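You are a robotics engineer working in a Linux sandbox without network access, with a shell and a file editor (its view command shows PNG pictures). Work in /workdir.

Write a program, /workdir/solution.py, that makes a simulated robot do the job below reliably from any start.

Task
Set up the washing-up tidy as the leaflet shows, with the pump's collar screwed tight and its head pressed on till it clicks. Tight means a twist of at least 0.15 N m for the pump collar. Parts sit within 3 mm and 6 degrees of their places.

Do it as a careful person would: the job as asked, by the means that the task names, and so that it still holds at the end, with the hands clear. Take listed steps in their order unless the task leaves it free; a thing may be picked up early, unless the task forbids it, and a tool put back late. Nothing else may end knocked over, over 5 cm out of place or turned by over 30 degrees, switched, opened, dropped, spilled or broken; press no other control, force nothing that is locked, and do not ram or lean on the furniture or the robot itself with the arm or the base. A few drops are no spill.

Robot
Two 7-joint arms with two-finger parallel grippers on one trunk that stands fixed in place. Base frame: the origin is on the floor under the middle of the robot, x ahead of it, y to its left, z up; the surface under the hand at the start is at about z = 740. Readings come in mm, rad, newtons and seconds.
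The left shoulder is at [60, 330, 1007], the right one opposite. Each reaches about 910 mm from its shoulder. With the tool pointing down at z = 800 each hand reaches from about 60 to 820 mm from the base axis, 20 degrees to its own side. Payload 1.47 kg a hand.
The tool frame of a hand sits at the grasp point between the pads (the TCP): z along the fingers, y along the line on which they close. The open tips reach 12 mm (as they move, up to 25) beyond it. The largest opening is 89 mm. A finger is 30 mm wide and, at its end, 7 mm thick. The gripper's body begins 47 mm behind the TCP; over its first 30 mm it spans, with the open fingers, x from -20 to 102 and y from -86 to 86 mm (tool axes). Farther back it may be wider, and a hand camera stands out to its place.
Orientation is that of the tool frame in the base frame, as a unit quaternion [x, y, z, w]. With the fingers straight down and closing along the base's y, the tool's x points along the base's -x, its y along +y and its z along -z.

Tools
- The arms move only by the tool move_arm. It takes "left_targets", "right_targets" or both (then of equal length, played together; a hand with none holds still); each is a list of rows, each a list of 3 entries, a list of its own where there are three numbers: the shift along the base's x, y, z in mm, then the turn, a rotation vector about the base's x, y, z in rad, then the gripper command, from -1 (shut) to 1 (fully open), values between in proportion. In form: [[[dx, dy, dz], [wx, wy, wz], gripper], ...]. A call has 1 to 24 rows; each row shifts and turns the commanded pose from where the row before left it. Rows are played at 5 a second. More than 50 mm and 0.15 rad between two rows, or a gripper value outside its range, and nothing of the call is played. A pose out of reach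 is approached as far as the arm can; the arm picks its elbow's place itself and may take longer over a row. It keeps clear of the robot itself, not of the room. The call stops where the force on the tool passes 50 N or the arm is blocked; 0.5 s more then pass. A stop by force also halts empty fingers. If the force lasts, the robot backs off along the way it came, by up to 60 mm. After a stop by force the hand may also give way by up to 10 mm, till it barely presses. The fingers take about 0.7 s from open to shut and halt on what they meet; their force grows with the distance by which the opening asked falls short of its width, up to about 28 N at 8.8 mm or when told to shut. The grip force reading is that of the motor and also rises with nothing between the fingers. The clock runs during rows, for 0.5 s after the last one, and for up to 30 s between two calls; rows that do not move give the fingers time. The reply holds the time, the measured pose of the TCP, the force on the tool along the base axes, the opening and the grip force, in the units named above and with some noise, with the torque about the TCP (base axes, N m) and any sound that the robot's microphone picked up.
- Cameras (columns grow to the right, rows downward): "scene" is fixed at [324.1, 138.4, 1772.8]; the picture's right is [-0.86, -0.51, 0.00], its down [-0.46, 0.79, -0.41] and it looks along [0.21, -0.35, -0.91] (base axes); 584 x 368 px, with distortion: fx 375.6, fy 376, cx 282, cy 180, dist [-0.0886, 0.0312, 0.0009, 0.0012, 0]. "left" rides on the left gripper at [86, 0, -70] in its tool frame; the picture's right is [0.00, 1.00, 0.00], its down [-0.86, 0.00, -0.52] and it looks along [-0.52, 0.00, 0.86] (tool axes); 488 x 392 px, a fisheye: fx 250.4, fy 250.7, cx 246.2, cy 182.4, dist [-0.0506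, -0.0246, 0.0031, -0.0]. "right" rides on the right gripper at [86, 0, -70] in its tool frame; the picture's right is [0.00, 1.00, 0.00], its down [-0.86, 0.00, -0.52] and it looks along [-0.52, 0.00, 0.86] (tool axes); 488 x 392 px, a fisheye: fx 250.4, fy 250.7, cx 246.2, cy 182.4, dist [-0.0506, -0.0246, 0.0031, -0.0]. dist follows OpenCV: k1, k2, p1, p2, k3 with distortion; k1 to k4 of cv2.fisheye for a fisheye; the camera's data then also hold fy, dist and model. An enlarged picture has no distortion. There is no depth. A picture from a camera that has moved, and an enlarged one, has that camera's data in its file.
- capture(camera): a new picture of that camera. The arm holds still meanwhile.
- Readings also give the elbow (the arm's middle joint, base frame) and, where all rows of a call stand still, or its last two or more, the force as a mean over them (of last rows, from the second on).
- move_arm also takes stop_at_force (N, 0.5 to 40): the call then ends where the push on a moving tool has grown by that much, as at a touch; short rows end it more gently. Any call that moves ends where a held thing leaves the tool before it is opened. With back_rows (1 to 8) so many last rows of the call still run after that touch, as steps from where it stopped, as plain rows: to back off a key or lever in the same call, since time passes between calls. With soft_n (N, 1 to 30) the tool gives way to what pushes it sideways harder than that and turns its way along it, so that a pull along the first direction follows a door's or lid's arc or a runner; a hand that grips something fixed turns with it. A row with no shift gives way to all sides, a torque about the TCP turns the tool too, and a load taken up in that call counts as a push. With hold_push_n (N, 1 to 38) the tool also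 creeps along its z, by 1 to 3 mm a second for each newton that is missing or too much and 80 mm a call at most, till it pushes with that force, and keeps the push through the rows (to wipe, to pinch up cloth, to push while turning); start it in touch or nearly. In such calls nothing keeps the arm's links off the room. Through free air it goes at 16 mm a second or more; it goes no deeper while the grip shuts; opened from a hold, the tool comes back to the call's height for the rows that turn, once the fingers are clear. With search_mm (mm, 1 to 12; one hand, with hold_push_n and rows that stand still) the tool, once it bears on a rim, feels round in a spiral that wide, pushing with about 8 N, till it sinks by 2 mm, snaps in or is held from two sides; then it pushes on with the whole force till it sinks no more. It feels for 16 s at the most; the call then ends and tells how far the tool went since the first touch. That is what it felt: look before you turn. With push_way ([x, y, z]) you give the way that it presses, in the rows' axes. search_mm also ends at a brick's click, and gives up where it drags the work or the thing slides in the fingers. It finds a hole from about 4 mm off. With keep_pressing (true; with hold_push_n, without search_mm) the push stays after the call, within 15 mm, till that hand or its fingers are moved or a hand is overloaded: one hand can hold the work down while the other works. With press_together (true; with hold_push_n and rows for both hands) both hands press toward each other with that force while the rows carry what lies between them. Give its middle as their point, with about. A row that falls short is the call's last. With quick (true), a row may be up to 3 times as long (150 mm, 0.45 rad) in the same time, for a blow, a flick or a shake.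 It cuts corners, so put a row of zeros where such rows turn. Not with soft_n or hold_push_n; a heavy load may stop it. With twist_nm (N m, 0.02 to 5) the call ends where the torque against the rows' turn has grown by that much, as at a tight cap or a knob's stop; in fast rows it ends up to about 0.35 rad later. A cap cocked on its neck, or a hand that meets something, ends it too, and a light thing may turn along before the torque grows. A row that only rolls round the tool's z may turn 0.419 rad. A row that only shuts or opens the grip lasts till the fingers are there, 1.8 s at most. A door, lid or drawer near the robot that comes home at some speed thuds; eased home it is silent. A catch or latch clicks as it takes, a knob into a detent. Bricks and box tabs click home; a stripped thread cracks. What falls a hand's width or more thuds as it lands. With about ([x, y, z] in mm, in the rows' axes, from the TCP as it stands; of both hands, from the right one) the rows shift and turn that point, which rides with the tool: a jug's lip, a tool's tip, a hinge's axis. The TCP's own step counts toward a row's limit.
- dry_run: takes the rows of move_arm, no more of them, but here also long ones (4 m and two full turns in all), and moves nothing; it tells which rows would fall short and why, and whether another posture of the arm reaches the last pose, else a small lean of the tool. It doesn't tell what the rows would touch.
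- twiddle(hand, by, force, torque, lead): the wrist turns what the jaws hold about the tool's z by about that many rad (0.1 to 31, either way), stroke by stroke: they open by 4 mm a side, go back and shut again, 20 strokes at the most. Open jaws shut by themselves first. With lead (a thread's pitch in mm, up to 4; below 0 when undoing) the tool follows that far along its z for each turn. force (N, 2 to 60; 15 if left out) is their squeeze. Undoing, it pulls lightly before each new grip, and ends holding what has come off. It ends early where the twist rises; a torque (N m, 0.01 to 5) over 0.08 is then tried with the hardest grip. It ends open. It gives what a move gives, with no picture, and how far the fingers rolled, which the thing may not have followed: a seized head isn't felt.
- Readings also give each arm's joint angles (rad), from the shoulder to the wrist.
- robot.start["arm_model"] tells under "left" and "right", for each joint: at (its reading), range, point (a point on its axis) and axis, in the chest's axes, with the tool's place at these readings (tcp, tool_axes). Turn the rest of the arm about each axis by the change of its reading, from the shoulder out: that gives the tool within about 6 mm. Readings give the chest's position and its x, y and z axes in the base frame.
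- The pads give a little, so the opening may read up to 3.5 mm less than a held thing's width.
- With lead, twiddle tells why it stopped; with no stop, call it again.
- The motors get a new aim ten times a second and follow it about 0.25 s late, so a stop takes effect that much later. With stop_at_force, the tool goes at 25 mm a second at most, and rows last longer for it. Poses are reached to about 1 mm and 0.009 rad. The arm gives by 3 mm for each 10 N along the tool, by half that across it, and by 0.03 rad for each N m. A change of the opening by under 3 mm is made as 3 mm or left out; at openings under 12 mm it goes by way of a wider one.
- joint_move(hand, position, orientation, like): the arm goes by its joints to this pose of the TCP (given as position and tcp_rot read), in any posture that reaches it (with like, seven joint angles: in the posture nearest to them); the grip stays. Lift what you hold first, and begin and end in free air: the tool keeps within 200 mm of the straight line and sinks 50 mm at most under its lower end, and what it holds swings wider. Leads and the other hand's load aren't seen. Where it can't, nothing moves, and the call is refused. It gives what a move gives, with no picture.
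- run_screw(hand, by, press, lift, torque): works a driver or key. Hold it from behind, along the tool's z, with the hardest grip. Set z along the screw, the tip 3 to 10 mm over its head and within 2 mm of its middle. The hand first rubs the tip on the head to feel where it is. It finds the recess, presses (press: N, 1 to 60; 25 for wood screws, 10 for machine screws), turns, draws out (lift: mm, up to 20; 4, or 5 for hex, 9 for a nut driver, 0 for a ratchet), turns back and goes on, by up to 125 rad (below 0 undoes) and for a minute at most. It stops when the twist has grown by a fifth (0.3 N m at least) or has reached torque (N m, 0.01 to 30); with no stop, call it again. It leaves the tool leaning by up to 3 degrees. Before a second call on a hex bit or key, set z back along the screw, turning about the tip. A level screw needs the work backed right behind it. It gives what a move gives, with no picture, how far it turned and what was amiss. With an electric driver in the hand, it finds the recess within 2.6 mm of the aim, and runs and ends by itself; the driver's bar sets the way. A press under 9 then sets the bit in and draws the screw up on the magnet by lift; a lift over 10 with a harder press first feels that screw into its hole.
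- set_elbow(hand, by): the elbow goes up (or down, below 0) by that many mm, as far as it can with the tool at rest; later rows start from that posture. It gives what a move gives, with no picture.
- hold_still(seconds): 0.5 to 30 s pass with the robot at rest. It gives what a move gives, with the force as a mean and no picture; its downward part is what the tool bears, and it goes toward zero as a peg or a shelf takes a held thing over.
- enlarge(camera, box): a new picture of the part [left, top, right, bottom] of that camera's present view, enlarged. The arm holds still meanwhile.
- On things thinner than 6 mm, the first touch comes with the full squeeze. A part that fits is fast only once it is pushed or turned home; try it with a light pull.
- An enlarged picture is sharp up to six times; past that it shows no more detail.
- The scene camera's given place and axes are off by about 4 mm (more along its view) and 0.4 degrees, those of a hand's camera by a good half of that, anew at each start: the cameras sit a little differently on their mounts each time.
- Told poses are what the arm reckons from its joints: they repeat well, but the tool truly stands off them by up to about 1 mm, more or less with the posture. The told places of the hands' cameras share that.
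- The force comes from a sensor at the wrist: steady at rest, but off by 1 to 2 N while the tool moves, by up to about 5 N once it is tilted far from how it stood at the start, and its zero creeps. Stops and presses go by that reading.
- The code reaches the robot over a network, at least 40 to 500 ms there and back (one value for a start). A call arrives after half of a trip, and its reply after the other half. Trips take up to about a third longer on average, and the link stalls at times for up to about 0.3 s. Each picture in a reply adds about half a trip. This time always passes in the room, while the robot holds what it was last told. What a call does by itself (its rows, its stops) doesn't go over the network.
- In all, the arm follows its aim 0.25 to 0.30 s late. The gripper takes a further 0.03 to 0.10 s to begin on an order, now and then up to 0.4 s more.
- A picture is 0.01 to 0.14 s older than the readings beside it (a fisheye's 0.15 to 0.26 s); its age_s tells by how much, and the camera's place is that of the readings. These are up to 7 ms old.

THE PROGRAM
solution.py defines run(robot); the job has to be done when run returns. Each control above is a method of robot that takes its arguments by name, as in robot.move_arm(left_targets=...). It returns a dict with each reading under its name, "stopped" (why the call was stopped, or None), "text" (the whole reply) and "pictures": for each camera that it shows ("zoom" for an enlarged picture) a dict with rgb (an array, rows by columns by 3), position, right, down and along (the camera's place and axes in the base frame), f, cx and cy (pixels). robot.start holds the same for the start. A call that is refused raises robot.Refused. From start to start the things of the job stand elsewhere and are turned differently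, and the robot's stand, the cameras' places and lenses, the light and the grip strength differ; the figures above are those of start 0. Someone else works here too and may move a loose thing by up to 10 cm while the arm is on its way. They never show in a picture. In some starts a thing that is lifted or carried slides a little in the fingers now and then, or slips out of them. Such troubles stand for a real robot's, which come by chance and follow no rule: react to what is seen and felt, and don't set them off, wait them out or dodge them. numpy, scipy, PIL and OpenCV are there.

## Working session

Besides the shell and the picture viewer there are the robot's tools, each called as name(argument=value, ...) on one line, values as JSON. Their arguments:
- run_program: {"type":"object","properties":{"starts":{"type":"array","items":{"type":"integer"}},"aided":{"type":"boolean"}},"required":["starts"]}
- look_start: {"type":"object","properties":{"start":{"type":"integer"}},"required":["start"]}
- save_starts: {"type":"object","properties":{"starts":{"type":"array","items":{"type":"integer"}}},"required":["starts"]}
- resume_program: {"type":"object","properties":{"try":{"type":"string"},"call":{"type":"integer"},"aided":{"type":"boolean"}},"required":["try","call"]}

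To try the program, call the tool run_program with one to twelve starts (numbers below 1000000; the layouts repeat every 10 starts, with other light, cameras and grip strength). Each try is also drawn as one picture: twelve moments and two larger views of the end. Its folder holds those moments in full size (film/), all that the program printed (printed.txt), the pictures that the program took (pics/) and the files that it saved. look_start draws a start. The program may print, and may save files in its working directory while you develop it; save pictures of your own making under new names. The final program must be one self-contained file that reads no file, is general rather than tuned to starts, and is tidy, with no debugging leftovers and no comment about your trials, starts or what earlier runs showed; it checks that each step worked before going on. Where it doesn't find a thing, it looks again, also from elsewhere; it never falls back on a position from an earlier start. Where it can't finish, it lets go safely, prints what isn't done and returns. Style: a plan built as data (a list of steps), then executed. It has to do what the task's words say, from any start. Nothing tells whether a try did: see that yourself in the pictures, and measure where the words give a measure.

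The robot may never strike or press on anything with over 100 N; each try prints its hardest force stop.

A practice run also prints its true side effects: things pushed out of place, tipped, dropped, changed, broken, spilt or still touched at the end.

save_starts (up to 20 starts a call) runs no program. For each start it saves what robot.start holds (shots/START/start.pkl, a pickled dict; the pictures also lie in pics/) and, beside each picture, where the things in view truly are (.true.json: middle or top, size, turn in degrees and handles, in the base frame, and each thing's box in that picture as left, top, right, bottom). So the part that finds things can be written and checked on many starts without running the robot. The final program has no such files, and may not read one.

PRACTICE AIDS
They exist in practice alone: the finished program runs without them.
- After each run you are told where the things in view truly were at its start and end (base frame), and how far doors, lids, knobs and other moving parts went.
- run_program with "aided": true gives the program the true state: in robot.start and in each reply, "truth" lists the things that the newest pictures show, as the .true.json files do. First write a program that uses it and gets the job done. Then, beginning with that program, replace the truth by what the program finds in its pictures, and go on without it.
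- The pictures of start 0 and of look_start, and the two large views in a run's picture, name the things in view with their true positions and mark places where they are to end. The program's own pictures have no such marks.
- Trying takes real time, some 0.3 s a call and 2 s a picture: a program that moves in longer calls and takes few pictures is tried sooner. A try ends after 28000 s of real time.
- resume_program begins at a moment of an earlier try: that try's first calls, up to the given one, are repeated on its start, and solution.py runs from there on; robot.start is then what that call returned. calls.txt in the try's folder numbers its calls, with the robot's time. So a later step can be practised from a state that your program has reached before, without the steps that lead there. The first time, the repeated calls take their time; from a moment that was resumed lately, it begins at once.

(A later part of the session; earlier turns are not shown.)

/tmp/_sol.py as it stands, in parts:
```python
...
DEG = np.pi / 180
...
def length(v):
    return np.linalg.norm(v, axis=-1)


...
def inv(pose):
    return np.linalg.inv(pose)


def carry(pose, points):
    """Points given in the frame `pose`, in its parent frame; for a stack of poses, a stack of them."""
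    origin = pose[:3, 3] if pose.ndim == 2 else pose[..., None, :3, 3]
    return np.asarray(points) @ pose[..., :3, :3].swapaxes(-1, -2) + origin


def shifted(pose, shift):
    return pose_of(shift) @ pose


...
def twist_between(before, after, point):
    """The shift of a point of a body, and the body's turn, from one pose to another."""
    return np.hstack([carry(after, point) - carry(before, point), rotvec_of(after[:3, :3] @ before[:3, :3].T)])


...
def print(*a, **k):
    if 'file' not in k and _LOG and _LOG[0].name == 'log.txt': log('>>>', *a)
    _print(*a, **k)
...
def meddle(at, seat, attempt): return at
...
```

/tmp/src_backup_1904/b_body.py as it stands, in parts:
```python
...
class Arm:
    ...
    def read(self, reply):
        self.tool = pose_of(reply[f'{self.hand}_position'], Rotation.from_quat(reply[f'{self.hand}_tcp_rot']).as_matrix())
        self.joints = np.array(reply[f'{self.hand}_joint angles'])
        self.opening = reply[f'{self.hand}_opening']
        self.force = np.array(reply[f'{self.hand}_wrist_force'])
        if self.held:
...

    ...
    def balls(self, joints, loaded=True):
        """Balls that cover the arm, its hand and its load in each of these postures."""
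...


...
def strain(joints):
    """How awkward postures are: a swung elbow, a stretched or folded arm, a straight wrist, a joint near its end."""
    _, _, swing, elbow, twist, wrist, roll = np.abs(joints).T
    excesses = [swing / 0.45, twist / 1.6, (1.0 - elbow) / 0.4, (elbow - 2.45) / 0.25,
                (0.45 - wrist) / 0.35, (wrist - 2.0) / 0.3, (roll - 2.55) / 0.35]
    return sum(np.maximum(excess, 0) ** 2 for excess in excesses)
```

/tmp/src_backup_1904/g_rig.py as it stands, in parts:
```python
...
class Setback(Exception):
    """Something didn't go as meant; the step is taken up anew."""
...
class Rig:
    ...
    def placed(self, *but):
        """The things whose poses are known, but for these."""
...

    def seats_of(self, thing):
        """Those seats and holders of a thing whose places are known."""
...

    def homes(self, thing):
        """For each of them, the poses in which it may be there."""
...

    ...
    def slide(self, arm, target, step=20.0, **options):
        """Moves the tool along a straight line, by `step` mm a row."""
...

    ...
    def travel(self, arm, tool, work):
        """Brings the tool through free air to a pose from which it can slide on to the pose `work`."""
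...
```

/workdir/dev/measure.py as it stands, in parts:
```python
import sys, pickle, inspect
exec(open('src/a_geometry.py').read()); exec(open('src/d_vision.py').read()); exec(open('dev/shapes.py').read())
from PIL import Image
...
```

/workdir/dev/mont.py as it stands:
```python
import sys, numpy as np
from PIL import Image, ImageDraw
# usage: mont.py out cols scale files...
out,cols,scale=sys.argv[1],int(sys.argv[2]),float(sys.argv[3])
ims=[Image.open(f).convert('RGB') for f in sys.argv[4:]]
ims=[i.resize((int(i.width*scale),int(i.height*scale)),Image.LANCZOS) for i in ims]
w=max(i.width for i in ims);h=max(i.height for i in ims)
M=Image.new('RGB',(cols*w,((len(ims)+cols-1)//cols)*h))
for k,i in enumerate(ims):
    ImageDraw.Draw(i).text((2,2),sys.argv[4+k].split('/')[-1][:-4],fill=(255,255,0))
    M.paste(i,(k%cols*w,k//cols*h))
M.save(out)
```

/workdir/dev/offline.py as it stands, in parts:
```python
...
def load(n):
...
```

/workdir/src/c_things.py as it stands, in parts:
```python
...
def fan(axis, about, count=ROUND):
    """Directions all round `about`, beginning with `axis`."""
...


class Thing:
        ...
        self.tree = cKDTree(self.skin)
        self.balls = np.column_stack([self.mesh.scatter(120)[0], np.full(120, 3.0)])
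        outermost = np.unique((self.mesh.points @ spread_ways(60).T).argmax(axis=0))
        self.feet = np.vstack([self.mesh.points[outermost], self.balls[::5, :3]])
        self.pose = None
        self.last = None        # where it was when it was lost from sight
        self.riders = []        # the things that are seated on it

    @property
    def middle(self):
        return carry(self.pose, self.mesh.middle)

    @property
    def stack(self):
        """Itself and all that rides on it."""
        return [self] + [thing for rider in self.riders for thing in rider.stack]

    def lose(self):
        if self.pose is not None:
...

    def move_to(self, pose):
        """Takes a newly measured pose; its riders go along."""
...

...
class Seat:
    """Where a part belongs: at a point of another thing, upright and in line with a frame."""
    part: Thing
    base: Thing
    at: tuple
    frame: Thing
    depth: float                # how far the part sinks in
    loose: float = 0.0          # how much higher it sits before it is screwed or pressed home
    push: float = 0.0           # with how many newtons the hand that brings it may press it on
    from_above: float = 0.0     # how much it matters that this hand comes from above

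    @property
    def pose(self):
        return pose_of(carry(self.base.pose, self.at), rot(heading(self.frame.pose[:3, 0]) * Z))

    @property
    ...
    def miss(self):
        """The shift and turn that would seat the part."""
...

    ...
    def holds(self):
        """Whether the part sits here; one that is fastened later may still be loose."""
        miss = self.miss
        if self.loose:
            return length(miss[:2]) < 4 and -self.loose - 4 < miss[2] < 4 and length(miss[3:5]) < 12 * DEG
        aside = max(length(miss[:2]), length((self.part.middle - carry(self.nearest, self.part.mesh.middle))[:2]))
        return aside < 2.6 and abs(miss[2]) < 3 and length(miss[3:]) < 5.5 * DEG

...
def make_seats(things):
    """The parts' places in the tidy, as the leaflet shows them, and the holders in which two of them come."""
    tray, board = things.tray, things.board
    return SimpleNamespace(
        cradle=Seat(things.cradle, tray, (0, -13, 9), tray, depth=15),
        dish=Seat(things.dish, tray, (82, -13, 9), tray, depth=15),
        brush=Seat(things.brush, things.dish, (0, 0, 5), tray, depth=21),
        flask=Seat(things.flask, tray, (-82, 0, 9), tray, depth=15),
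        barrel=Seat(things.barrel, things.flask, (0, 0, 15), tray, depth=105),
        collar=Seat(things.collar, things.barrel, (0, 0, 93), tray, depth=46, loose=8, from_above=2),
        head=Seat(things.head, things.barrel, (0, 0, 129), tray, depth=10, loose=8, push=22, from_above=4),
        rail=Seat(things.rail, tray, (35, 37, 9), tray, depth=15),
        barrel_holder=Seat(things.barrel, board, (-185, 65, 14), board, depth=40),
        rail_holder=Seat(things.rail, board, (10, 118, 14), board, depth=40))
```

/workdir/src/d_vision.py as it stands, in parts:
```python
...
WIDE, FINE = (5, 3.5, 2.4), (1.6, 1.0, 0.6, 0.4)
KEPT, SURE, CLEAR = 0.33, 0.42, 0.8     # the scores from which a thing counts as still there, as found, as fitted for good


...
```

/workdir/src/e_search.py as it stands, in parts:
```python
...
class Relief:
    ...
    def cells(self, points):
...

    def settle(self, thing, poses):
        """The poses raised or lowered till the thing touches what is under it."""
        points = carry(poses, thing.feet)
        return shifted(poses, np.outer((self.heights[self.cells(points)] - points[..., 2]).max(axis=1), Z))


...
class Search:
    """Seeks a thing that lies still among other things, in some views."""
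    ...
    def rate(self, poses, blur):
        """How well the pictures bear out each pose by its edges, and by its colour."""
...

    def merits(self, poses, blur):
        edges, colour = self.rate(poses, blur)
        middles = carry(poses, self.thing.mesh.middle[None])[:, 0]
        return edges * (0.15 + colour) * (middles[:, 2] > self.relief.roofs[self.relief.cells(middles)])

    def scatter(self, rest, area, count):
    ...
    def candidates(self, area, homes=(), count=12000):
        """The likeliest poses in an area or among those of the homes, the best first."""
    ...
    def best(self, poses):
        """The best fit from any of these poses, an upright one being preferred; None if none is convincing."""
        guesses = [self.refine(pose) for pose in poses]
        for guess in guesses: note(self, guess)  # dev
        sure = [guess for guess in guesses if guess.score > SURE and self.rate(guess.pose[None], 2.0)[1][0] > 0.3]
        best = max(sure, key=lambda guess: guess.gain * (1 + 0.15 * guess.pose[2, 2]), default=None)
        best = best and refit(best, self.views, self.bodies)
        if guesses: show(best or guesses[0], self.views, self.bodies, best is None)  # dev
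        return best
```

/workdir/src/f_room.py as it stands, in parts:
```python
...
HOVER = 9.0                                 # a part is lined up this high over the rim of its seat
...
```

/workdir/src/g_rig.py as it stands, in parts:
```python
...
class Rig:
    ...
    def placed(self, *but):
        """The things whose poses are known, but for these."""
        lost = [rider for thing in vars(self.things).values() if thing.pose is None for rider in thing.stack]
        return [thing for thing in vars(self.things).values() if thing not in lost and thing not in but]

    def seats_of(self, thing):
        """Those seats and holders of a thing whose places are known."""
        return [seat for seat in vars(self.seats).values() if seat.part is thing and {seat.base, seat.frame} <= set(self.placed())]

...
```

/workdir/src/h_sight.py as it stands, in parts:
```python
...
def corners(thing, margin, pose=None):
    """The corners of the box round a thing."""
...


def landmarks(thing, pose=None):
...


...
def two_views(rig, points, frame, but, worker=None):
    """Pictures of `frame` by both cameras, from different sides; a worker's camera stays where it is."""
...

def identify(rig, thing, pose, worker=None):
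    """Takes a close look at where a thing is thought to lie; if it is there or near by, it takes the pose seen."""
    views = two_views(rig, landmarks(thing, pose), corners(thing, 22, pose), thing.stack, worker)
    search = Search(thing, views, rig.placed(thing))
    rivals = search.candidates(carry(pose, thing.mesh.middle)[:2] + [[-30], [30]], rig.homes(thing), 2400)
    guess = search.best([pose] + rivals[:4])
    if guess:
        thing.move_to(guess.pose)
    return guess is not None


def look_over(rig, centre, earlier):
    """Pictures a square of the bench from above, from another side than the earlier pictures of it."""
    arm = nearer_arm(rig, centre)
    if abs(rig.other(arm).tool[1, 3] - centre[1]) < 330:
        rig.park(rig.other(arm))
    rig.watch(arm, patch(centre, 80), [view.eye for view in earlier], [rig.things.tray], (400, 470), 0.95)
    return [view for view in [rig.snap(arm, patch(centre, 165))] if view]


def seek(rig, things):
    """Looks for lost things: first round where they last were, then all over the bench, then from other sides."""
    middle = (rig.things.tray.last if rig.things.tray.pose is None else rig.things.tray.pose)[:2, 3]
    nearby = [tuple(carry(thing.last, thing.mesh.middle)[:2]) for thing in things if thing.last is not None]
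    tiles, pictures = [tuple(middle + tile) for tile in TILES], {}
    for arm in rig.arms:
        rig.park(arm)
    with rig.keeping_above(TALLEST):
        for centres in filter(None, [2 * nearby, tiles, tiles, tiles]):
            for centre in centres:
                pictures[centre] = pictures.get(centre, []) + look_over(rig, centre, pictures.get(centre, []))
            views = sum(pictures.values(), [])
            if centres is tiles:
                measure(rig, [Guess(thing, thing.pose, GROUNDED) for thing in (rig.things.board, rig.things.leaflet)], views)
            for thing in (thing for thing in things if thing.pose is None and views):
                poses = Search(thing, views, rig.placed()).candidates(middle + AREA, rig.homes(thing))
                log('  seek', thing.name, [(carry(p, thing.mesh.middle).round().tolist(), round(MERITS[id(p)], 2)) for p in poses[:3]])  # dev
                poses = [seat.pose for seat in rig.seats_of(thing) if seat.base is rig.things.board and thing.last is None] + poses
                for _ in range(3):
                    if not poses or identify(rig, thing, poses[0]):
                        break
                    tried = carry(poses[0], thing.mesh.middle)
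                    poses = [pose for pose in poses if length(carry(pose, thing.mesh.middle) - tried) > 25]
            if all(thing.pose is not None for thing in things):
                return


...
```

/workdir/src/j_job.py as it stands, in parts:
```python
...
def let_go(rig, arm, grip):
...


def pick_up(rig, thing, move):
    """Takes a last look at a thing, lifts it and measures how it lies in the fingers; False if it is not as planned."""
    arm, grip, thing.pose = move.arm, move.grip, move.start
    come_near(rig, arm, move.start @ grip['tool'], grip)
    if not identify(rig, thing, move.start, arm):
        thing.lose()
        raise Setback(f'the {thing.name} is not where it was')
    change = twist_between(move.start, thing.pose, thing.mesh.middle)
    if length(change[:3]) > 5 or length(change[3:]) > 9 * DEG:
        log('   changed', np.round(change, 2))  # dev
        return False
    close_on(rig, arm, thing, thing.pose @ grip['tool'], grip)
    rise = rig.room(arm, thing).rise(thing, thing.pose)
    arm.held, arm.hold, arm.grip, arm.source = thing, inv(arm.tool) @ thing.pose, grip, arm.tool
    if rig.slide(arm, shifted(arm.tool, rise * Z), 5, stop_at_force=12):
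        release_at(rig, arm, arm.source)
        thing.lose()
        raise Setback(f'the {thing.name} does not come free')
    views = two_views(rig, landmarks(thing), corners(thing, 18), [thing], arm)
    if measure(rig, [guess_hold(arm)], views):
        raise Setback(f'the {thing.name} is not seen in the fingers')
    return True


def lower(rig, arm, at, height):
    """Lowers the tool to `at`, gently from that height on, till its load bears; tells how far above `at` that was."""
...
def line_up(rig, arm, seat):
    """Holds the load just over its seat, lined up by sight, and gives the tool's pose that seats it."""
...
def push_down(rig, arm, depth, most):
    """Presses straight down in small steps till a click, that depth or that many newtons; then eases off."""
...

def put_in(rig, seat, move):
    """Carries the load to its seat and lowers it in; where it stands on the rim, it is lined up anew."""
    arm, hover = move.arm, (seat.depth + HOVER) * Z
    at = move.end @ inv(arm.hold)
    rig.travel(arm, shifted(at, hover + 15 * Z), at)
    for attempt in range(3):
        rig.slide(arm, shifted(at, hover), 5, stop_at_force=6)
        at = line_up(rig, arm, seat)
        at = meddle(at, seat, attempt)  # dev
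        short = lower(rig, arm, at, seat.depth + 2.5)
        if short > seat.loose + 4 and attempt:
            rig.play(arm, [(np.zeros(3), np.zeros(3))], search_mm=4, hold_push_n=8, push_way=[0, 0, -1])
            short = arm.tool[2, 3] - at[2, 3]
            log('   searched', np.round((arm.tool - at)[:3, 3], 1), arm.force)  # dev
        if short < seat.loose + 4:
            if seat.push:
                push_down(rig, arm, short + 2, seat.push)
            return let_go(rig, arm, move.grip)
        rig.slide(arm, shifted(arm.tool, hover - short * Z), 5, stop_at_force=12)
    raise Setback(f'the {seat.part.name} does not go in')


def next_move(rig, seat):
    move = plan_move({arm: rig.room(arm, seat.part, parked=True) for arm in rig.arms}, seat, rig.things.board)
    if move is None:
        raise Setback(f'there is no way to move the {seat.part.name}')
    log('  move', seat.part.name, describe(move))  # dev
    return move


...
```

```bash
cd /workdir && sed -n '/^STEP 1 /,/^STEP 2 /p' runs/018_start3/log.txt | cut -c1-220; head -12 runs/018_start3/log.txt | cut -c1-200; grep collar runs/018_start3/log.txt | head -8 | cut -c1-260
```

```text
STEP 1 set the sponge cradle into the middle pocket call 90 t 159.4 cpu 49
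  move sponge cradle left cost 0.2 w 52 flaw 0.0 final True | tilt 8 az 41 cam -132 -> tilt 0 az 0 cam 90 at [548. -41. 759.] up [0. 0. 1.]
   [14] BAD sponge cradle mid [416.2 -89.9 766.4] tilt 0.0 yaw 48.4 score 0.11 [0.15 0.09] share [0.79 1.  ] moved 11.6 {t0 s0.11 g-246 c0.13 | t173 s0.15 g-115 c0.57 | t130 s0.16 g-57 c0.66 | t26 s0.17 g-63 c0.54 | t0 s
>>> set the sponge cradle into the middle pocket: the sponge cradle is not where it was
  seek sponge cradle [([367.0, -47.0, 762.0], np.float64(0.36)), ([367.0, -43.0, 776.0], np.float64(0.2)), ([371.0, -61.0, 768.0], np.float64(0.19))]
   [15] sponge cradle mid [367.4 -47.6 760.6] tilt 0.2 yaw -141.1 score 0.66 [0.68] share [1.] moved -1.0 {t0 s0.64 g647 c0.90 | t0 s0.65 g688 c0.96 | t0 s0.64 g656 c0.90 | t80 s0.30 g67 c0.93 | t113 s0.27 g25 c0.74}
  move sponge cradle left cost 0.1 w 52 flaw 0.0 final True | tilt 0 az -40 cam -141 -> tilt 0 az 0 cam 90 at [548. -41. 759.] up [0. 0. 1.]
   [16] sponge cradle mid [367.9 -46.3 760.9] tilt 0.0 yaw 38.8 score 0.59 [0.58 0.62] share [0.84 1.  ] moved 1.4 {t0 s0.62 g946 c0.91 | t0 s0.62 g947 c0.91}
   gripped 51.8 of 52.0 off [-0.4 -0.1  0.6] force [-0.4  0.2  0. ]
   [17] sponge cradle mid [368.2 -45.9 786.8] tilt 0.6 yaw 38.6 score 0.58 [0.66 0.53] share [0.68 0.97] moved 0.4 
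  move sponge cradle left cost 0.1 w 52 flaw 0.0 final True | tilt 0 az 173 cam -141 -> tilt 0 az -145 cam 90 at [548. -41. 759.] up [0. 0. 1.]
   [18] sponge cradle mid [547.9 -41.6 803.3] tilt 1.0 yaw -89.8 score 0.67 [0.75 0.61] share [0.96 0.97] moved 1.1 
   [19] tray mid [561.2 -41.6 762.2] tilt 0.1 yaw -90.0 score 0.67 [0.79 0.63] share [0.29 0.39] moved 0.6 
   miss [  0.5   0.3 -23.4   0.9  -0.4  -0.1]
   ! call 131 t 238 move_arm 6 stopped in row 4 (left hand): the force on the tool changed by as much as was asked; the commanded pose now lies on the row's line, as far along as th  
   bears at [ 0.7  0.7 13.3 -0.2 -0.   0.1] force [-0.9  0.6  0.5]
   [20] sponge cradle mid [549.1 -41.5 804.6] tilt 1.1 yaw -90.3 score 0.67 [0.73 0.63] share [0.96 0.97] moved 0.3 
   [21] tray mid [561.2 -41.3 762.1] tilt 0.0 yaw -90.0 score 0.68 [0.83 0.62] share [0.28 0.39] moved 0.3 
   miss [ -0.8  -0.1 -24.8  -1.1  -0.2   0.3]
   ! call 139 t 248 move_arm 6 stopped in row 4 (left hand): the force on the tool changed by as much as was asked; the commanded pose now lies on the row's line, as far along as th  
   bears at [ 0.6  0.9 12.4 -0.3 -0.2 -0.1] force [-0.5  0.3 -0.4]
   ! call 140 t 262 move_arm    
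['the left tool went since the first touch: [-9.9, 1.0, -0.1]', 'chest position: [-0.0, -0.1, 1006.9]', 'chest axes: [[1.0, 0.0, 0.0], [0.0, 1.0, 0.0002], [0.0, -0.0002, 1.0]]']
   searched [-9.3  1.6  0.1] [ 4.3 -7.2  7.1]
   [22] sponge cradle mid [539.6 -40.3 780. ] tilt 0.1 yaw -89.8 score 0.72 [0.74 0.73] share [0.85 0.87] moved 0.4 
   [23] tray mid [553.5 -41.3 762.4] tilt 0.1 yaw -90.0 score 0.69 [0.75 0.68] share [0.32 0.4 ] moved 7.8 
   seated miss [ 0.9 -1.   0.   0.1 -0.1 -0.1] True
STEP 2 set the brush dish into the round pocket call 145 t 267.3 cpu 71
start
STEP 0 find the tray and the parts call 0 t None cpu 1
   [0] board mid [584.5 -42.  755.6] tilt 0.2 yaw -89.9 score 0.50 [0.4  0.59] share [0.83 1.  ] moved -1.0 
   [1] tray mid [558.2 -41.5 763.5] tilt 0.3 yaw -90.3 score 0.55 [0.63 0.49] share [1. 1.] moved -1.0 
   [2] leaflet mid [ 840.4 -320.1  871.5] tilt 0.5 yaw -90.5 score 0.56 [0.53 0.59] share [0.33 0.84] moved -1.0 {t0 s0.58 g3027 c0.87 | t0 s0.59 g3052 c0.87 | t0 s0.30 g818 c0.89 | t0 s0.42 g1754 c0.
   [3] tray mid [561.2 -41.1 762. ] tilt 0.3 yaw -90.1 score 0.66 [0.63 0.67 0.62 0.6  0.71 0.75] share [1. 1. 1. 1. 1. 1.] moved 3.0 
   mount [ 0.39 -1.64  5.65 -0.28 -0.13 -0.23]
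   mount [-0.89  3.23 -7.07 -0.22  0.1   0.17]
   [4] board mid [585.2 -40.5 766.7] tilt 0.4 yaw -90.0 score 0.64 [0.87 0.67 0.46 0.45 0.75 0.79] share [0.22 0.29 0.49 0.42 0.46 0.47] moved 1.7 
   [5] leaflet mid [ 849.1 -319.7  870.7] tilt 0.2 yaw -90.7 score 0.66 [0.   0.67 0.72 0.   0.   0.  ] share [0.   0.62 0.29 0.   0.   0.01] moved 8.8 
  seek pump barrel [([650.0, 145.0, 825.0], np.float64(0.7))]
   [6] pump barrel mid [651.2 144.4 823.5] tilt 0.1 yaw -87.1 score 0.71 [0.67 0.78] share [0.86 0.86] moved -1.0 {t0 s0.72 g270 c0.90 | t0 s0.72 g270 c0.90}
  seek pump collar [([757.0, -220.0, 759.0], np.float64(0.48)), ([777.0, -185.0, 759.0], np.float64(0.44)), ([710.0, 117.0, 761.0], np.float64(0.44))]
   [13] pump collar mid [ 784.7 -197.9  760.6] tilt 65.0 yaw 44.8 score 0.59 [0.37 0.79] share [0.55 0.74] moved -1.0 {t102 s0.38 g68 c0.97 | t67 s0.56 g83 c0.82 | t113 s0.30 g27 c0.91 | t67 s0.57 g86 c0.83 | t80 s0.44 g55 c0.92}
STEP 6 screw the collar on tight call 279 t 507.5 cpu 118
>>> screw the collar on tight: there is no way to move the pump collar
>>> screw the collar on tight: there is no way to move the pump collar
>>> screw the collar on tight: there is no way to move the pump collar
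>>> screw the collar on tight: there is no way to move the pump collar
>>> screw the collar on tight: there is no way to move the pump collar
```

```bash
cd /workdir && grep -E "\] (BAD )?(flask|tray)" runs/018_start0/log.txt | cut -c1-150 | head -40
```

```text
   [1] tray mid [560.7 -88.9 760.4] tilt 0.7 yaw -90.1 score 0.58 [0.55 0.62] share [0.99 0.95] moved -1.0 
   [3] tray mid [560.7 -88.8 762. ] tilt 0.2 yaw -90.4 score 0.60 [0.6  0.59 0.64 0.49 0.62 0.7 ] share [1. 1. 1. 1. 1. 1.] moved 0.1 
   [8] flask mid [545.9 152.  810.7] tilt 0.3 yaw 13.9 score 0.68 [0.66 0.72] share [1. 1.] moved -1.0 {t0 s0.67 g445 c0.98 | t0 s0.67 g438 c0.98}
   [17] tray mid [561.2 -88.5 762.5] tilt 0.2 yaw -90.7 score 0.63 [0.73 0.58] share [0.39 0.39] moved 0.8 
   [19] tray mid [561.3 -88.4 762.6] tilt 0.2 yaw -90.6 score 0.69 [0.71 0.74] share [0.37 0.33] moved 0.1 
   [23] tray mid [564.  -88.7 760.7] tilt 0.0 yaw -91.4 score 0.61 [0.75 0.59] share [0.16 0.23] moved 3.2 
   [25] tray mid [562.3 -88.2 761.6] tilt 0.1 yaw -90.3 score 0.76 [0.79 0.82] share [0.25 0.27] moved 1.9 
   [36] flask mid [546.2 152.2 811. ] tilt 0.2 yaw 13.8 score 0.57 [0.5  0.65] share [0.86 1.  ] moved 0.5 {t0 s0.59 g326 c0.88 | t0 s0.59 g326 c0.88 
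   [37] flask mid [545.5 153.3 836.3] tilt 0.7 yaw 15.8 score 0.53 [0.48 0.58] share [0.55 0.9 ] moved 1.3 
   [38] flask mid [563.5  -4.2 843.5] tilt 0.4 yaw 178.0 score 0.59 [0.61 0.59] share [0.86 0.89] moved 1.9 
   [39] tray mid [559.6 -88.9 762.8] tilt 0.2 yaw -90.5 score 0.68 [0.64 0.77] share [0.26 0.34] moved 3.1 
   [40] flask mid [560.3  -7.2 843.8] tilt 0.5 yaw 179.4 score 0.61 [0.62 0.62] share [0.87 0.89] moved 0.3 
   [41] tray mid [559.8 -88.9 762.7] tilt 0.1 yaw -90.5 score 0.69 [0.61 0.81] share [0.25 0.35] moved 0.2 
   [42] flask mid [560.6  -7.3 820.6] tilt 0.7 yaw 180.0 score 0.63 [0.69 0.58] share [0.88 0.91] moved 0.6 
   [43] tray mid [560.2 -88.8 762. ] tilt 0.1 yaw -90.7 score 0.69 [0.69 0.83] share [0.28 0.15] moved 0.8 
   [47] flask mid [560.   -6.7 820. ] tilt 0.2 yaw 179.8 score 0.52 [0.57 0.49] share [0.72 0.88] moved 1.1 
   [49] flask mid [560.1  -6.9 820.4] tilt 0.1 yaw 179.7 score 0.61 [0.65 0.59] share [0.69 0.69] moved 0.4 
   [69] tray mid [562.8 -89.2 761.9] tilt 0.1 yaw -90.2 score 0.65 [0.66 0.68] share [0.29 0.47] moved 2.6 
   [71] tray mid [562.8 -89.2 761.8] tilt 0.1 yaw -90.2 score 0.69 [0.7  0.72] share [0.27 0.5 ] moved 0.1 
   [73] tray mid [562.9 -89.  761.7] tilt 0.1 yaw -90.4 score 0.61 [0.65 0.62] share [0.29 0.52] moved 0.2 
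   [77] tray mid [560.8 -88.1 763. ] tilt 0.1 yaw -90.5 score 0.64 [0.77 0.62] share [0.18 0.36] moved 2.6 
   [79] tray mid [561.3 -88.3 762.2] tilt 0.1 yaw -90.7 score 0.64 [0.77 0.62] share [0.21 0.47] moved 0.9 
   [81] tray mid [561.1 -88.6 762.1] tilt 0.1 yaw -90.6 score 0.61 [0.72 0.59] share [0.25 0.4 ] moved 0.4 
   [84] flask mid [561.5  -6.6 820. ] tilt 0.3 yaw -179.7 score 0.50 [0.44 0.58] share [0.46 0.49] moved 0.9 
   [88] tray mid [563.3 -91.3 761.3] tilt 0.6 yaw -91.2 score 0.56 [0.63 0.54] share [0.32 0.44] moved 3.6 
   [90] tray mid [561.9 -89.5 761.3] tilt 0.1 yaw -90.6 score 0.75 [0.86 0.69] share [0.32 0.2 ] moved 2.3 
   [91] flask mid [560.1  -6.7 821.4] tilt 2.7 yaw -179.1 score 0.58 [0.72 0.49] share [0.51 0.66] moved 3.3 
   [92] tray mid [560.6 -88.8 761.2] tilt 0.0 yaw -90.4 score 0.63 [0.76 0.62] share [0.17 0.16] moved 1.4 
   [93] flask mid [562.4  -7.2 821.2] tilt 0.4 yaw -88.9 score 0.55 [0.57 0.57] share [0.56 0.42] moved 2.3 {t0 s0.56 g171 c0.82 | t1 s0.57 g177 c0.85
   [94] BAD flask mid [ 774.2 -276.4  782.9] tilt 87.7 yaw 169.2 score 0.09 [0.1  0.08] share [1.   0.95] moved -1.0 {t88 s0.09 g-111 c0.90 | t107 s0.
   [95] BAD flask mid [561.9  -8.2 820.8] tilt 3.2 yaw -89.6 score 0.36 [0.37 0.36] share [0.99 0.1 ] moved -1.0 {t3 s0.36 g77 c0.64 | t3 s0.39 g97 c0
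   [96] BAD flask mid [ 788.1 -246.1  784.7] tilt 93.4 yaw 2.4 score 0.14 [0.16 0.13] share [0.95 0.79] moved -1.0 {t93 s0.14 g-55 c0.93 | t24 s0.23 g
   [99] BAD flask mid [ 752.7 -260.8  763.7] tilt 83.1 yaw -40.9 score 0.19 [0.12 0.26] share [0.93 1.  ] moved -1.0 {t83 s0.19 g-21 c0.96 | t28 s0.34
   [100] BAD flask mid [ 810.  -351.6  766.1] tilt 90.0 yaw 95.3 score 0.19 [0.2  0.18] share [0.5 0.5] moved -1.0 {t90 s0.19 g-11 c0.85 | t70 s0.20 g
   [101] BAD flask mid [561.5  -6.  822.8] tilt 0.0 yaw -84.5 score 0.34 [0.29 0.42] share [0.92 0.78] moved -1.0 {t0 s0.34 g106 c0.92 | t0 s0.34 g103
   [104] BAD flask mid [561.6  -8.8 818.6] tilt 0.1 yaw -89.1 score 0.38 [0.42 0.35] share [0.82 1.  ] moved -1.0 {t0 s0.38 g147 c0.85 | t0 s0.38 g147
   [105] BAD flask mid [ 812.6 -455.4  776.4] tilt 108.2 yaw 83.1 score 0.22 [0.15 0.3 ] share [0.41 0.45] moved -1.0 {t108 s0.22 g0 c0.61 | t112 s0.3
   [106] flask mid [ 814.3 -407.4  768.3] tilt 90.0 yaw 49.5 score 0.56 [0.58 0.57] share [0.44 0.41] moved -1.0 {t90 s0.54 g120 c0.67 | t13 s0.24 g16
   [109] flask mid [ 801.5 -393.   765.9] tilt 90.1 yaw -100.4 score 0.40 [0.83 0.29] share [0.17 0.54] moved 19.5 
   [113] tray mid [561.  -87.7 761.7] tilt 0.2 yaw -90.3 score 0.70 [0.7  0.77] share [0.36 0.36] moved 1.2 
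```

```bash
cd /workdir/runs/018_start0/fits && python3 /workdir/dev/mont.py /tmp/m.png 2 0.8 023.jpg 069.jpg 088.jpg 091.jpg 092.jpg 104.jpg
```

```text
(no output)
```

View /tmp/m.png

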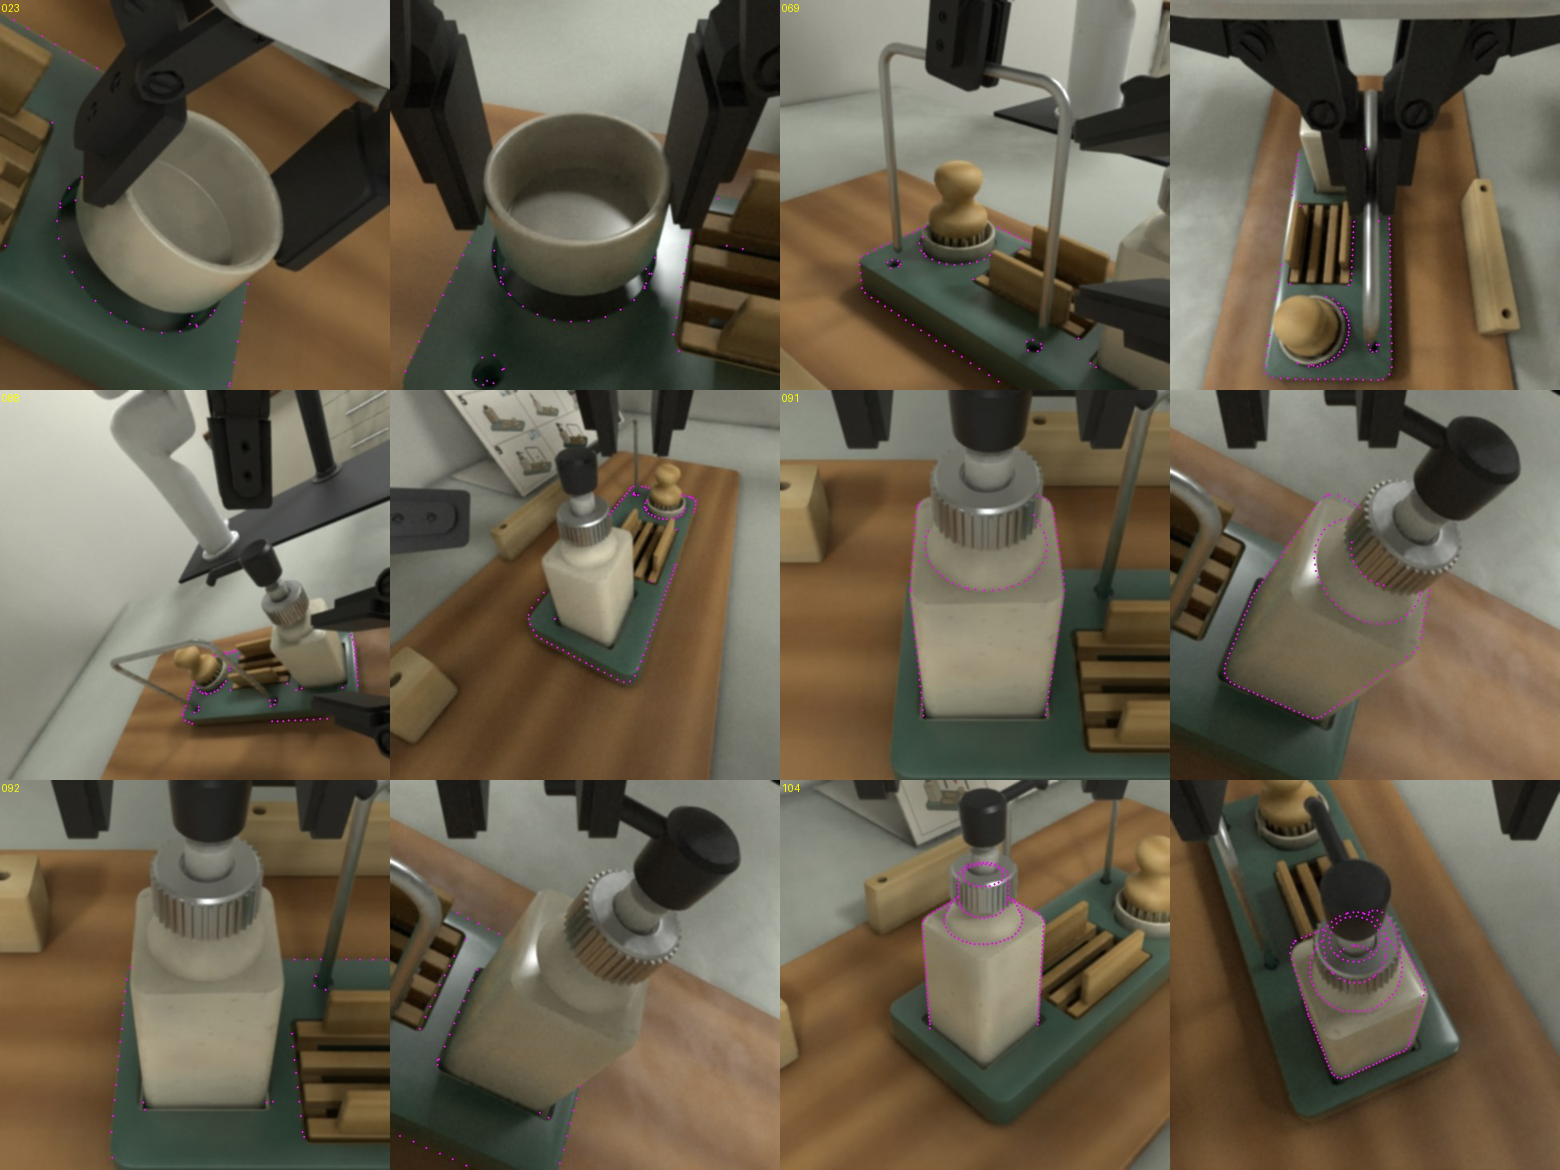

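```bash
cd /workdir && ls runs/018_start2 | head -30; sed -n '86,100p;290,312p' runs/018_start2/calls.txt | cut -c1-260
```

```text
calls.txt
film
film.png
fits
log.txt
pics
printed.txt
solution.py
state0.pkl
state1.pkl
state10.pkl
state11.pkl
state2.pkl
state3.pkl
state4.pkl
state5.pkl
state6.pkl
state7.pkl
state8.pkl
state9.pkl
86 181.1 s joint_move
87 182.3 s hold_still
88 182.6 s enlarge
89 183.0 s enlarge
90 187.5 s move_arm
91 189.9 s joint_move
92 191.2 s move_arm
93 197.2 s joint_move
94 201.2 s joint_move
95 202.5 s joint_move
96 203.8 s hold_still
97 204.1 s enlarge
98 204.5 s enlarge
99 208.2 s move_arm
100 210.7 s move_arm
290 589.9 s enlarge
291 590.4 s enlarge
292 593.9 s move_arm
293 597.0 s joint_move
294 600.1 s joint_move
295 601.9 s joint_move
296 608.7 s joint_move
297 613.2 s joint_move
298 614.5 s hold_still
299 614.8 s enlarge
300 615.2 s enlarge
301 619.3 s move_arm
302 621.1 s move_arm
303 622.4 s move_arm
304 624.4 s move_arm
305 627.2 s joint_move
306 628.5 s hold_still
307 628.7 s enlarge
308 629.2 s enlarge
309 634.1 s joint_move
310 638.2 s joint_move
311 641.3 s move_arm
312 643.6 s joint_move
```

```bash
cd /workdir && grep -h -E "posture|refused" runs/01[5-8]*/log.txt | cut -c1-170; cat dev/load.py; python3 - <<'EOF'
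import pickle
s=pickle.load(open('/workdir/shots/0/start.pkl','rb'))
print(s['arm_model']['left']['range'])
EOF
grep -h "bears at" runs/018*/log.txt | cut -c1-100
```

```text
   refused joint_move it found no way there; nothing moved
   posture [ 1.1   0.03 -0.    2.02 -0.79  1.02  0.6 ] got [ 0.76  0.04  0.34  2.02 -0.8   1.03  0.61]
   refused joint_move it found no way there; nothing moved
   posture [ 0.84 -0.12 -0.    2.28  0.19 -0.82 -0.68] got [ 0.89 -0.32 -0.11  2.05 -2.92  0.4   2.36]
   posture [ 0.84 -0.12 -0.    2.28  0.19 -0.83 -0.68] got [ 0.9  -0.32 -0.12  2.05 -2.93  0.4   2.37]
   posture [ 0.83 -0.12 -0.    2.28  0.18 -0.83 -0.68] got [ 0.89 -0.32 -0.11  2.05 -2.92  0.4   2.35]
   refused joint_move it found no way there; nothing moved
import sys, glob, os
text = ''.join(open(f).read() for f in sorted(glob.glob('/workdir/src/*.py'))) + open('/workdir/dev/hooks.py').read()
open('/tmp/_sol.py','w').write(text)
exec(compile(text, '/tmp/_sol.py', 'exec'))
class FakeRobot:
    Refused = RuntimeError
    def __init__(s, n): s.start = pickle.load(open(f'/workdir/shots/{n}/start.pkl', 'rb'))
[[-3.05433, 3.05433], [-2.02458, 2.05949], [-3.05433, 3.05433], [-0.05236, 3.15905], [-3.05433, 3.05433], [-1.65806, 3.10669], [-3.05433, 3.05433]]
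   bears at [ 0.  -0.4  0.6 -0.  -0.4 -0.1] force [-0.6 -0.3  0.5]
   bears at [-0.3 -0.1  1.3 -0.1 -0.2  0.1] force [-0.1  0.2  1. ]
   bears at [ 0.3  0.4 -3.3 -0.3  0.2  0.1] force [0.1 0.1 0.2]
   bears at [ 0.4 -0.2  0.  -0.5  0.  -0. ] force [ 0.7 -0.1  0.8]
   bears at [-0.3 -0.   1.1  0.  -0.1  0.1] force [ 0.5  0.2 -1.5]
   bears at [ 0.7 -0.2  0.7 -0.2  0.1  0. ] force [-0.2 -0.1  0.2]
   bears at [-0.2  0.3  7.6 -0.3 -0.3  0.1] force [ 0.5 -0.2  1.3]
   bears at [ 0.  -0.4  5.1  0.  -0.2 -0.3] force [-0.8 -0.6  0.5]
   bears at [ 0.2  1.1  0.5 -0.2  0.1  0. ] force [0.9 0.4 0.5]
   bears at [ 0.8 -0.7  0.5  0.1 -0.1 -0.1] force [ 0.6 -1.1  1.1]
   bears at [-0.1 -0.1  0.6  0.  -0.1 -0.2] force [-0.2  0.1  1.1]
   bears at [ 0.4 -0.1  1.3 -0.   0.2 -0. ] force [-0.1  0.   0.3]
   bears at [ 0.  -0.1  1.2  0.4  0.3 -0. ] force [ 0.  -0.3  0.9]
   bears at [-0.3 -0.4  1.2 -0.1  0.1  0.1] force [-0.2 -0.3  0.2]
   bears at [ 0.6 -0.2 -0.1  0.   0.1 -0. ] force [ 0.2 -0.3  1.1]
   bears at [-0.1  0.   0.3  0.2 -0.2  0. ] force [ 0.4 -0.1  0.6]
   bears at [-0.3  0.3  0.1  0.  -0.3 -0. ] force [0.4 0.1 1.1]
   bears at [0.3 0.6 0.  0.1 0.1 0. ] force [0.3 0.  0.7]
   bears at [ 0.4  0.5  7.6 -0.1 -0.1 -0.1] force [0.4 0.6 1.2]
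   bears at [ 0.8  1.1  1.2 -0.3 -0.  -0.3] force [ 0.2 -0.1  0.8]
   bears at [-0.3  0.2  5.   0.1 -0.3 -0. ] force [0.8 0.5 0.1]
   bears at [ 1.   0.5  0.5  0.1 -0.   0. ] force [ 0.4 -0.6  0.9]
   bears at [ 0.7  0.7 13.3 -0.2 -0.   0.1] force [-0.9  0.6  0.5]
   bears at [ 0.6  0.9 12.4 -0.3 -0.2 -0.1] force [-0.5  0.3 -0.4]
   bears at [ 0.8  0.6  1.3 -0.5 -0.  -0.1] force [0.4 0.2 0.6]
   bears at [-0.2  0.   1.4  0.4 -0.2  0.1] force [0.4 0.3 0.3]
   bears at [-0.5  0.1  3.6 -0.  -0.1 -0.2] force [ 0.4 -0.6 -2.4]
   bears at [-0.6 -0.7  0.6  0.   0.  -0. ] force [0.1 0.1 0.2]
   bears at [ 0.5  0.   0.7 -0.1  0.3 -0. ] force [ 0.  -0.1  0.5]
   bears at [ 0.2 -0.3  1.2 -0.1 -0.2 -0.1] force [ 0.3 -0.4  0.4]
   bears at [ 1.   0.2  1.   0.1 -0.1 -0.1] force [ 0.2 -0.1  0.2]
   bears at [ 0.3 -0.   1.1  0.2 -0.1 -0.2] force [ 0.1  0.  -2.3]
   bears at [ 0.4 -0.4  0.8  0.   0.   0. ] force [-0.1  0.3 -0.4]
   bears at [-0.1  0.6  7.6  0.2  0.2  0.1] force [ 0.9 -0.1 -0.1]
   bears at [ 0.4 -0.1  8.2 -0.1  0.   0.3] force [ 0.  -0.4  1.5]
   bears at [ 0.7  0.4  0.1 -0.   0.2 -0.1] force [0.6 0.2 0.7]
```

```bash
cd /workdir && cat > dev/ed.py <<'EOF'
def sub(f, a, b, n=1):
    f = '/workdir/src/' + f
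    t = open(f).read(); assert t.count(a) >= 1, (f, a); open(f, 'w').write(t.replace(a, b) if n == 0 else t.replace(a, b, n))
def between(f, a, b, new):
    f = '/workdir/src/' + f
    t = open(f).read(); i = t.index(a); j = t.index(b, i) if b else len(t); open(f, 'w').write(t[:i] + new + t[j:])
EOF
python3 - <<'EOF'
exec(open('/workdir/dev/ed.py').read())
# placed
between('g_rig.py', "        lost = [rider for", "\n    def seats_of", "        return [thing for thing in vars(self.things).values() if thing.pose is not None and thing not in but]\n")
# strain
sub('b_body.py', '''a straight wrist, a joint near its end."""
    _, _, swing, elbow, twist, wrist, roll = np.abs(joints).T
''', '''a wrist bent back, a joint near its end."""
    _, _, swing, elbow, twist, wrist, roll = np.where(np.arange(7) == 5, joints, np.abs(joints)).T
''')
sub('b_body.py', '(0.45 - wrist) / 0.35', '(0.45 - wrist) / 0.4')
# seats
sub('c_things.py', '''    loose: float = 0.0 ''', '''    entered: float = 5.0        # how far short of its place it is safely in
    leeway: float = 5.0         # how far aside it may seem to sit; more than its place allows where that guides it
    loose: float = 0.0 ''')
between('c_things.py', "        miss = self.miss\n", "\n    @property\n    def likely_poses", '''        miss = twist_between(self.part.pose, self.nearest, self.part.mesh.middle)
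        return (length(miss[:2]) < self.leeway and -self.loose - 4.5 < miss[2] < 4.5
                and length(miss[3:5]) < (12 if self.loose else 5.5) * DEG)
''')
sub('c_things.py', "tray, depth=21)", "tray, depth=21, leeway=2.4)")
sub('c_things.py', "depth=46, loose=8", "depth=46, entered=11, leeway=4, loose=8")
sub('c_things.py', "depth=10, loose=8", "depth=10, entered=6.5, leeway=4, loose=8")
sub('c_things.py', "(35, 37, 9), tray, depth=15)", "(35, 37, 9), tray, depth=15, leeway=2.6)")
# leaflet
sub('e_search.py', '''    def settle(self''', '''    def admits(self, thing, poses):
        """Which poses leave the thing in front of what is only in the way."""
        points = carry(poses, thing.balls[::6, :3])
        return (points[..., 2] > self.roofs[self.cells(points)] - 8).all(axis=-1)

    def settle(self''')
sub('e_search.py', '''        middles = carry(poses, self.thing.mesh.middle[None])[:, 0]
        return edges * (0.15 + colour) * (middles[:, 2] > self.relief.roofs[self.relief.cells(middles)])
''', '''        return edges * (0.15 + colour) * self.relief.admits(self.thing, poses)
''')
sub('e_search.py', '''if guess.score > SURE and self.rate(guess.pose[None], 2.0)[1][0] > 0.3]''', '''if guess.score > SURE and self.relief.admits(self.thing, guess.pose)
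                and self.rate(guess.pose[None], 2.0)[1][0] > 0.3]''')
sub('d_vision.py', '''KEPT, SURE, CLEAR = 0.33, 0.42, 0.8     # the scores from which a thing counts as still there, as found, as fitted for good
''', '''KEPT, SURE = 0.33, 0.42     # the scores from which a thing counts as still in its place, and as found anew
PLAIN, CLEAR = 0.58, 0.8    # those from which no other place is tried for it, and no other fit
''')
between('h_sight.py', "def identify(", "def look_over(", '''def identify(rig, thing, pose, worker=None):
    """Takes a close look at where a thing is thought to lie; gives its best fit there or near by, if any is convincing."""
    views = two_views(rig, landmarks(thing, pose), corners(thing, 22, pose), thing.stack, worker)
    search = Search(thing, views, rig.placed(thing))
    rivals = search.candidates(carry(pose, thing.mesh.middle)[:2] + [[-30], [30]], rig.homes(thing), 2400)
    return search.best([pose] + rivals[:4])


def confirm(rig, thing, worker):
    """Sees that a thing still lies about where it did, and takes its pose anew."""
    guess = identify(rig, thing, thing.pose, worker)
    if guess is None:
        thing.lose()
        raise Setback(f'the {thing.name} is not where it was')
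    thing.move_to(guess.pose)


def single_out(rig, thing, poses):
    """Looks closely at up to three of these places, till one shows the thing plainly; it takes the best pose seen."""
    guesses = []
    for _ in range(3):
        if poses and not any(guess.score > PLAIN for guess in guesses):
            guesses += filter(None, [identify(rig, thing, poses[0])])
            poses = [pose for pose in poses if length(carry(pose - poses[0], thing.mesh.middle)) > 25]
    if guesses:
        thing.move_to(max(guesses, key=attrgetter('score')).pose)


''')
between('h_sight.py', "                poses = [seat.pose for seat in rig.seats_of", "            if all(thing.pose is not None for thing in things)", '''                holders = [seat.pose for seat in rig.seats_of(thing) if seat.base is rig.things.board and thing.last is None]
                single_out(rig, thing, holders + poses)
''')
sub('j_job.py', '''    if not identify(rig, thing, move.start, arm):
        thing.lose()
        raise Setback(f'the {thing.name} is not where it was')
''', '''    confirm(rig, thing, arm)
''')
between('j_job.py', "def put_in(", "def next_move(", '''def sink_in(rig, arm, seat, at, asides):
    """Lowers the load into its seat and tells whether it went in.

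    Where it catches on the rim, it is lowered again from where the hand has given way to, then from the spots aside.
    """
    for aside in [np.zeros(3), *asides]:
        rig.slide(arm, shifted(at, aside + (seat.depth + 2.5) * Z), 4, stop_at_force=6)
        for _ in range(2 if aside.any() else 3):
            short = lower(rig, arm, shifted(at, (arm.tool - at)[:3, 3] * (1, 1, 0)), seat.depth + 2.5)
            if seat.push and short < seat.depth + 3:
                push_down(rig, arm, short + 2, seat.push)
            if arm.tool[2, 3] - at[2, 3] < seat.entered:
                return True
        rig.slide(arm, shifted(arm.tool, (seat.depth + 2.5 - short) * Z), 5, stop_at_force=12)
    return False


def put_in(rig, seat, move):
    """Carries the load to its seat and lowers it in; where it stands on the rim, it is lined up anew."""
    arm, hover = move.arm, (seat.depth + HOVER) * Z
    at = move.end @ inv(arm.hold)
    rig.travel(arm, shifted(at, hover + 15 * Z), at)
    for asides in ([], fan(1.4 * X, Z, 6), fan(2.6 * Y, Z, 9)):
        rig.slide(arm, shifted(at, hover), 5, stop_at_force=6)
        at = line_up(rig, arm, seat)
        at = meddle(at, seat, len(asides))  # dev
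        if sink_in(rig, arm, seat, at, asides):
            return let_go(rig, arm, move.grip)
    raise Setback(f'the {seat.part.name} does not go in')


''')
EOF
grep -n "def lower" -A12 src/j_job.py
```

```text
57:def lower(rig, arm, at, height):
58-    """Lowers the tool to `at`, gently from that height on, till its load bears; tells how far above `at` that was."""
59-    for above, step, force in ((height, 4, 6), (3, 3, 6), (-8, 1, 4)):
60-        if arm.tool[2, 3] > at[2, 3] + above and rig.slide(arm, shifted(at, above * Z), step, stop_at_force=force):
61-            break
62-    log('   bears at', np.round(twist_between(at, arm.tool, np.zeros(3)) * [1, 1, 1, 57.3, 57.3, 57.3], 1), 'force', arm.force)  # dev
63-    return arm.tool[2, 3] - at[2, 3]
64-
65-
66-def release_at(rig, arm, at):
67-    lower(rig, arm, at, 10)
68-    let_go(rig, arm, arm.grip)
69-
```

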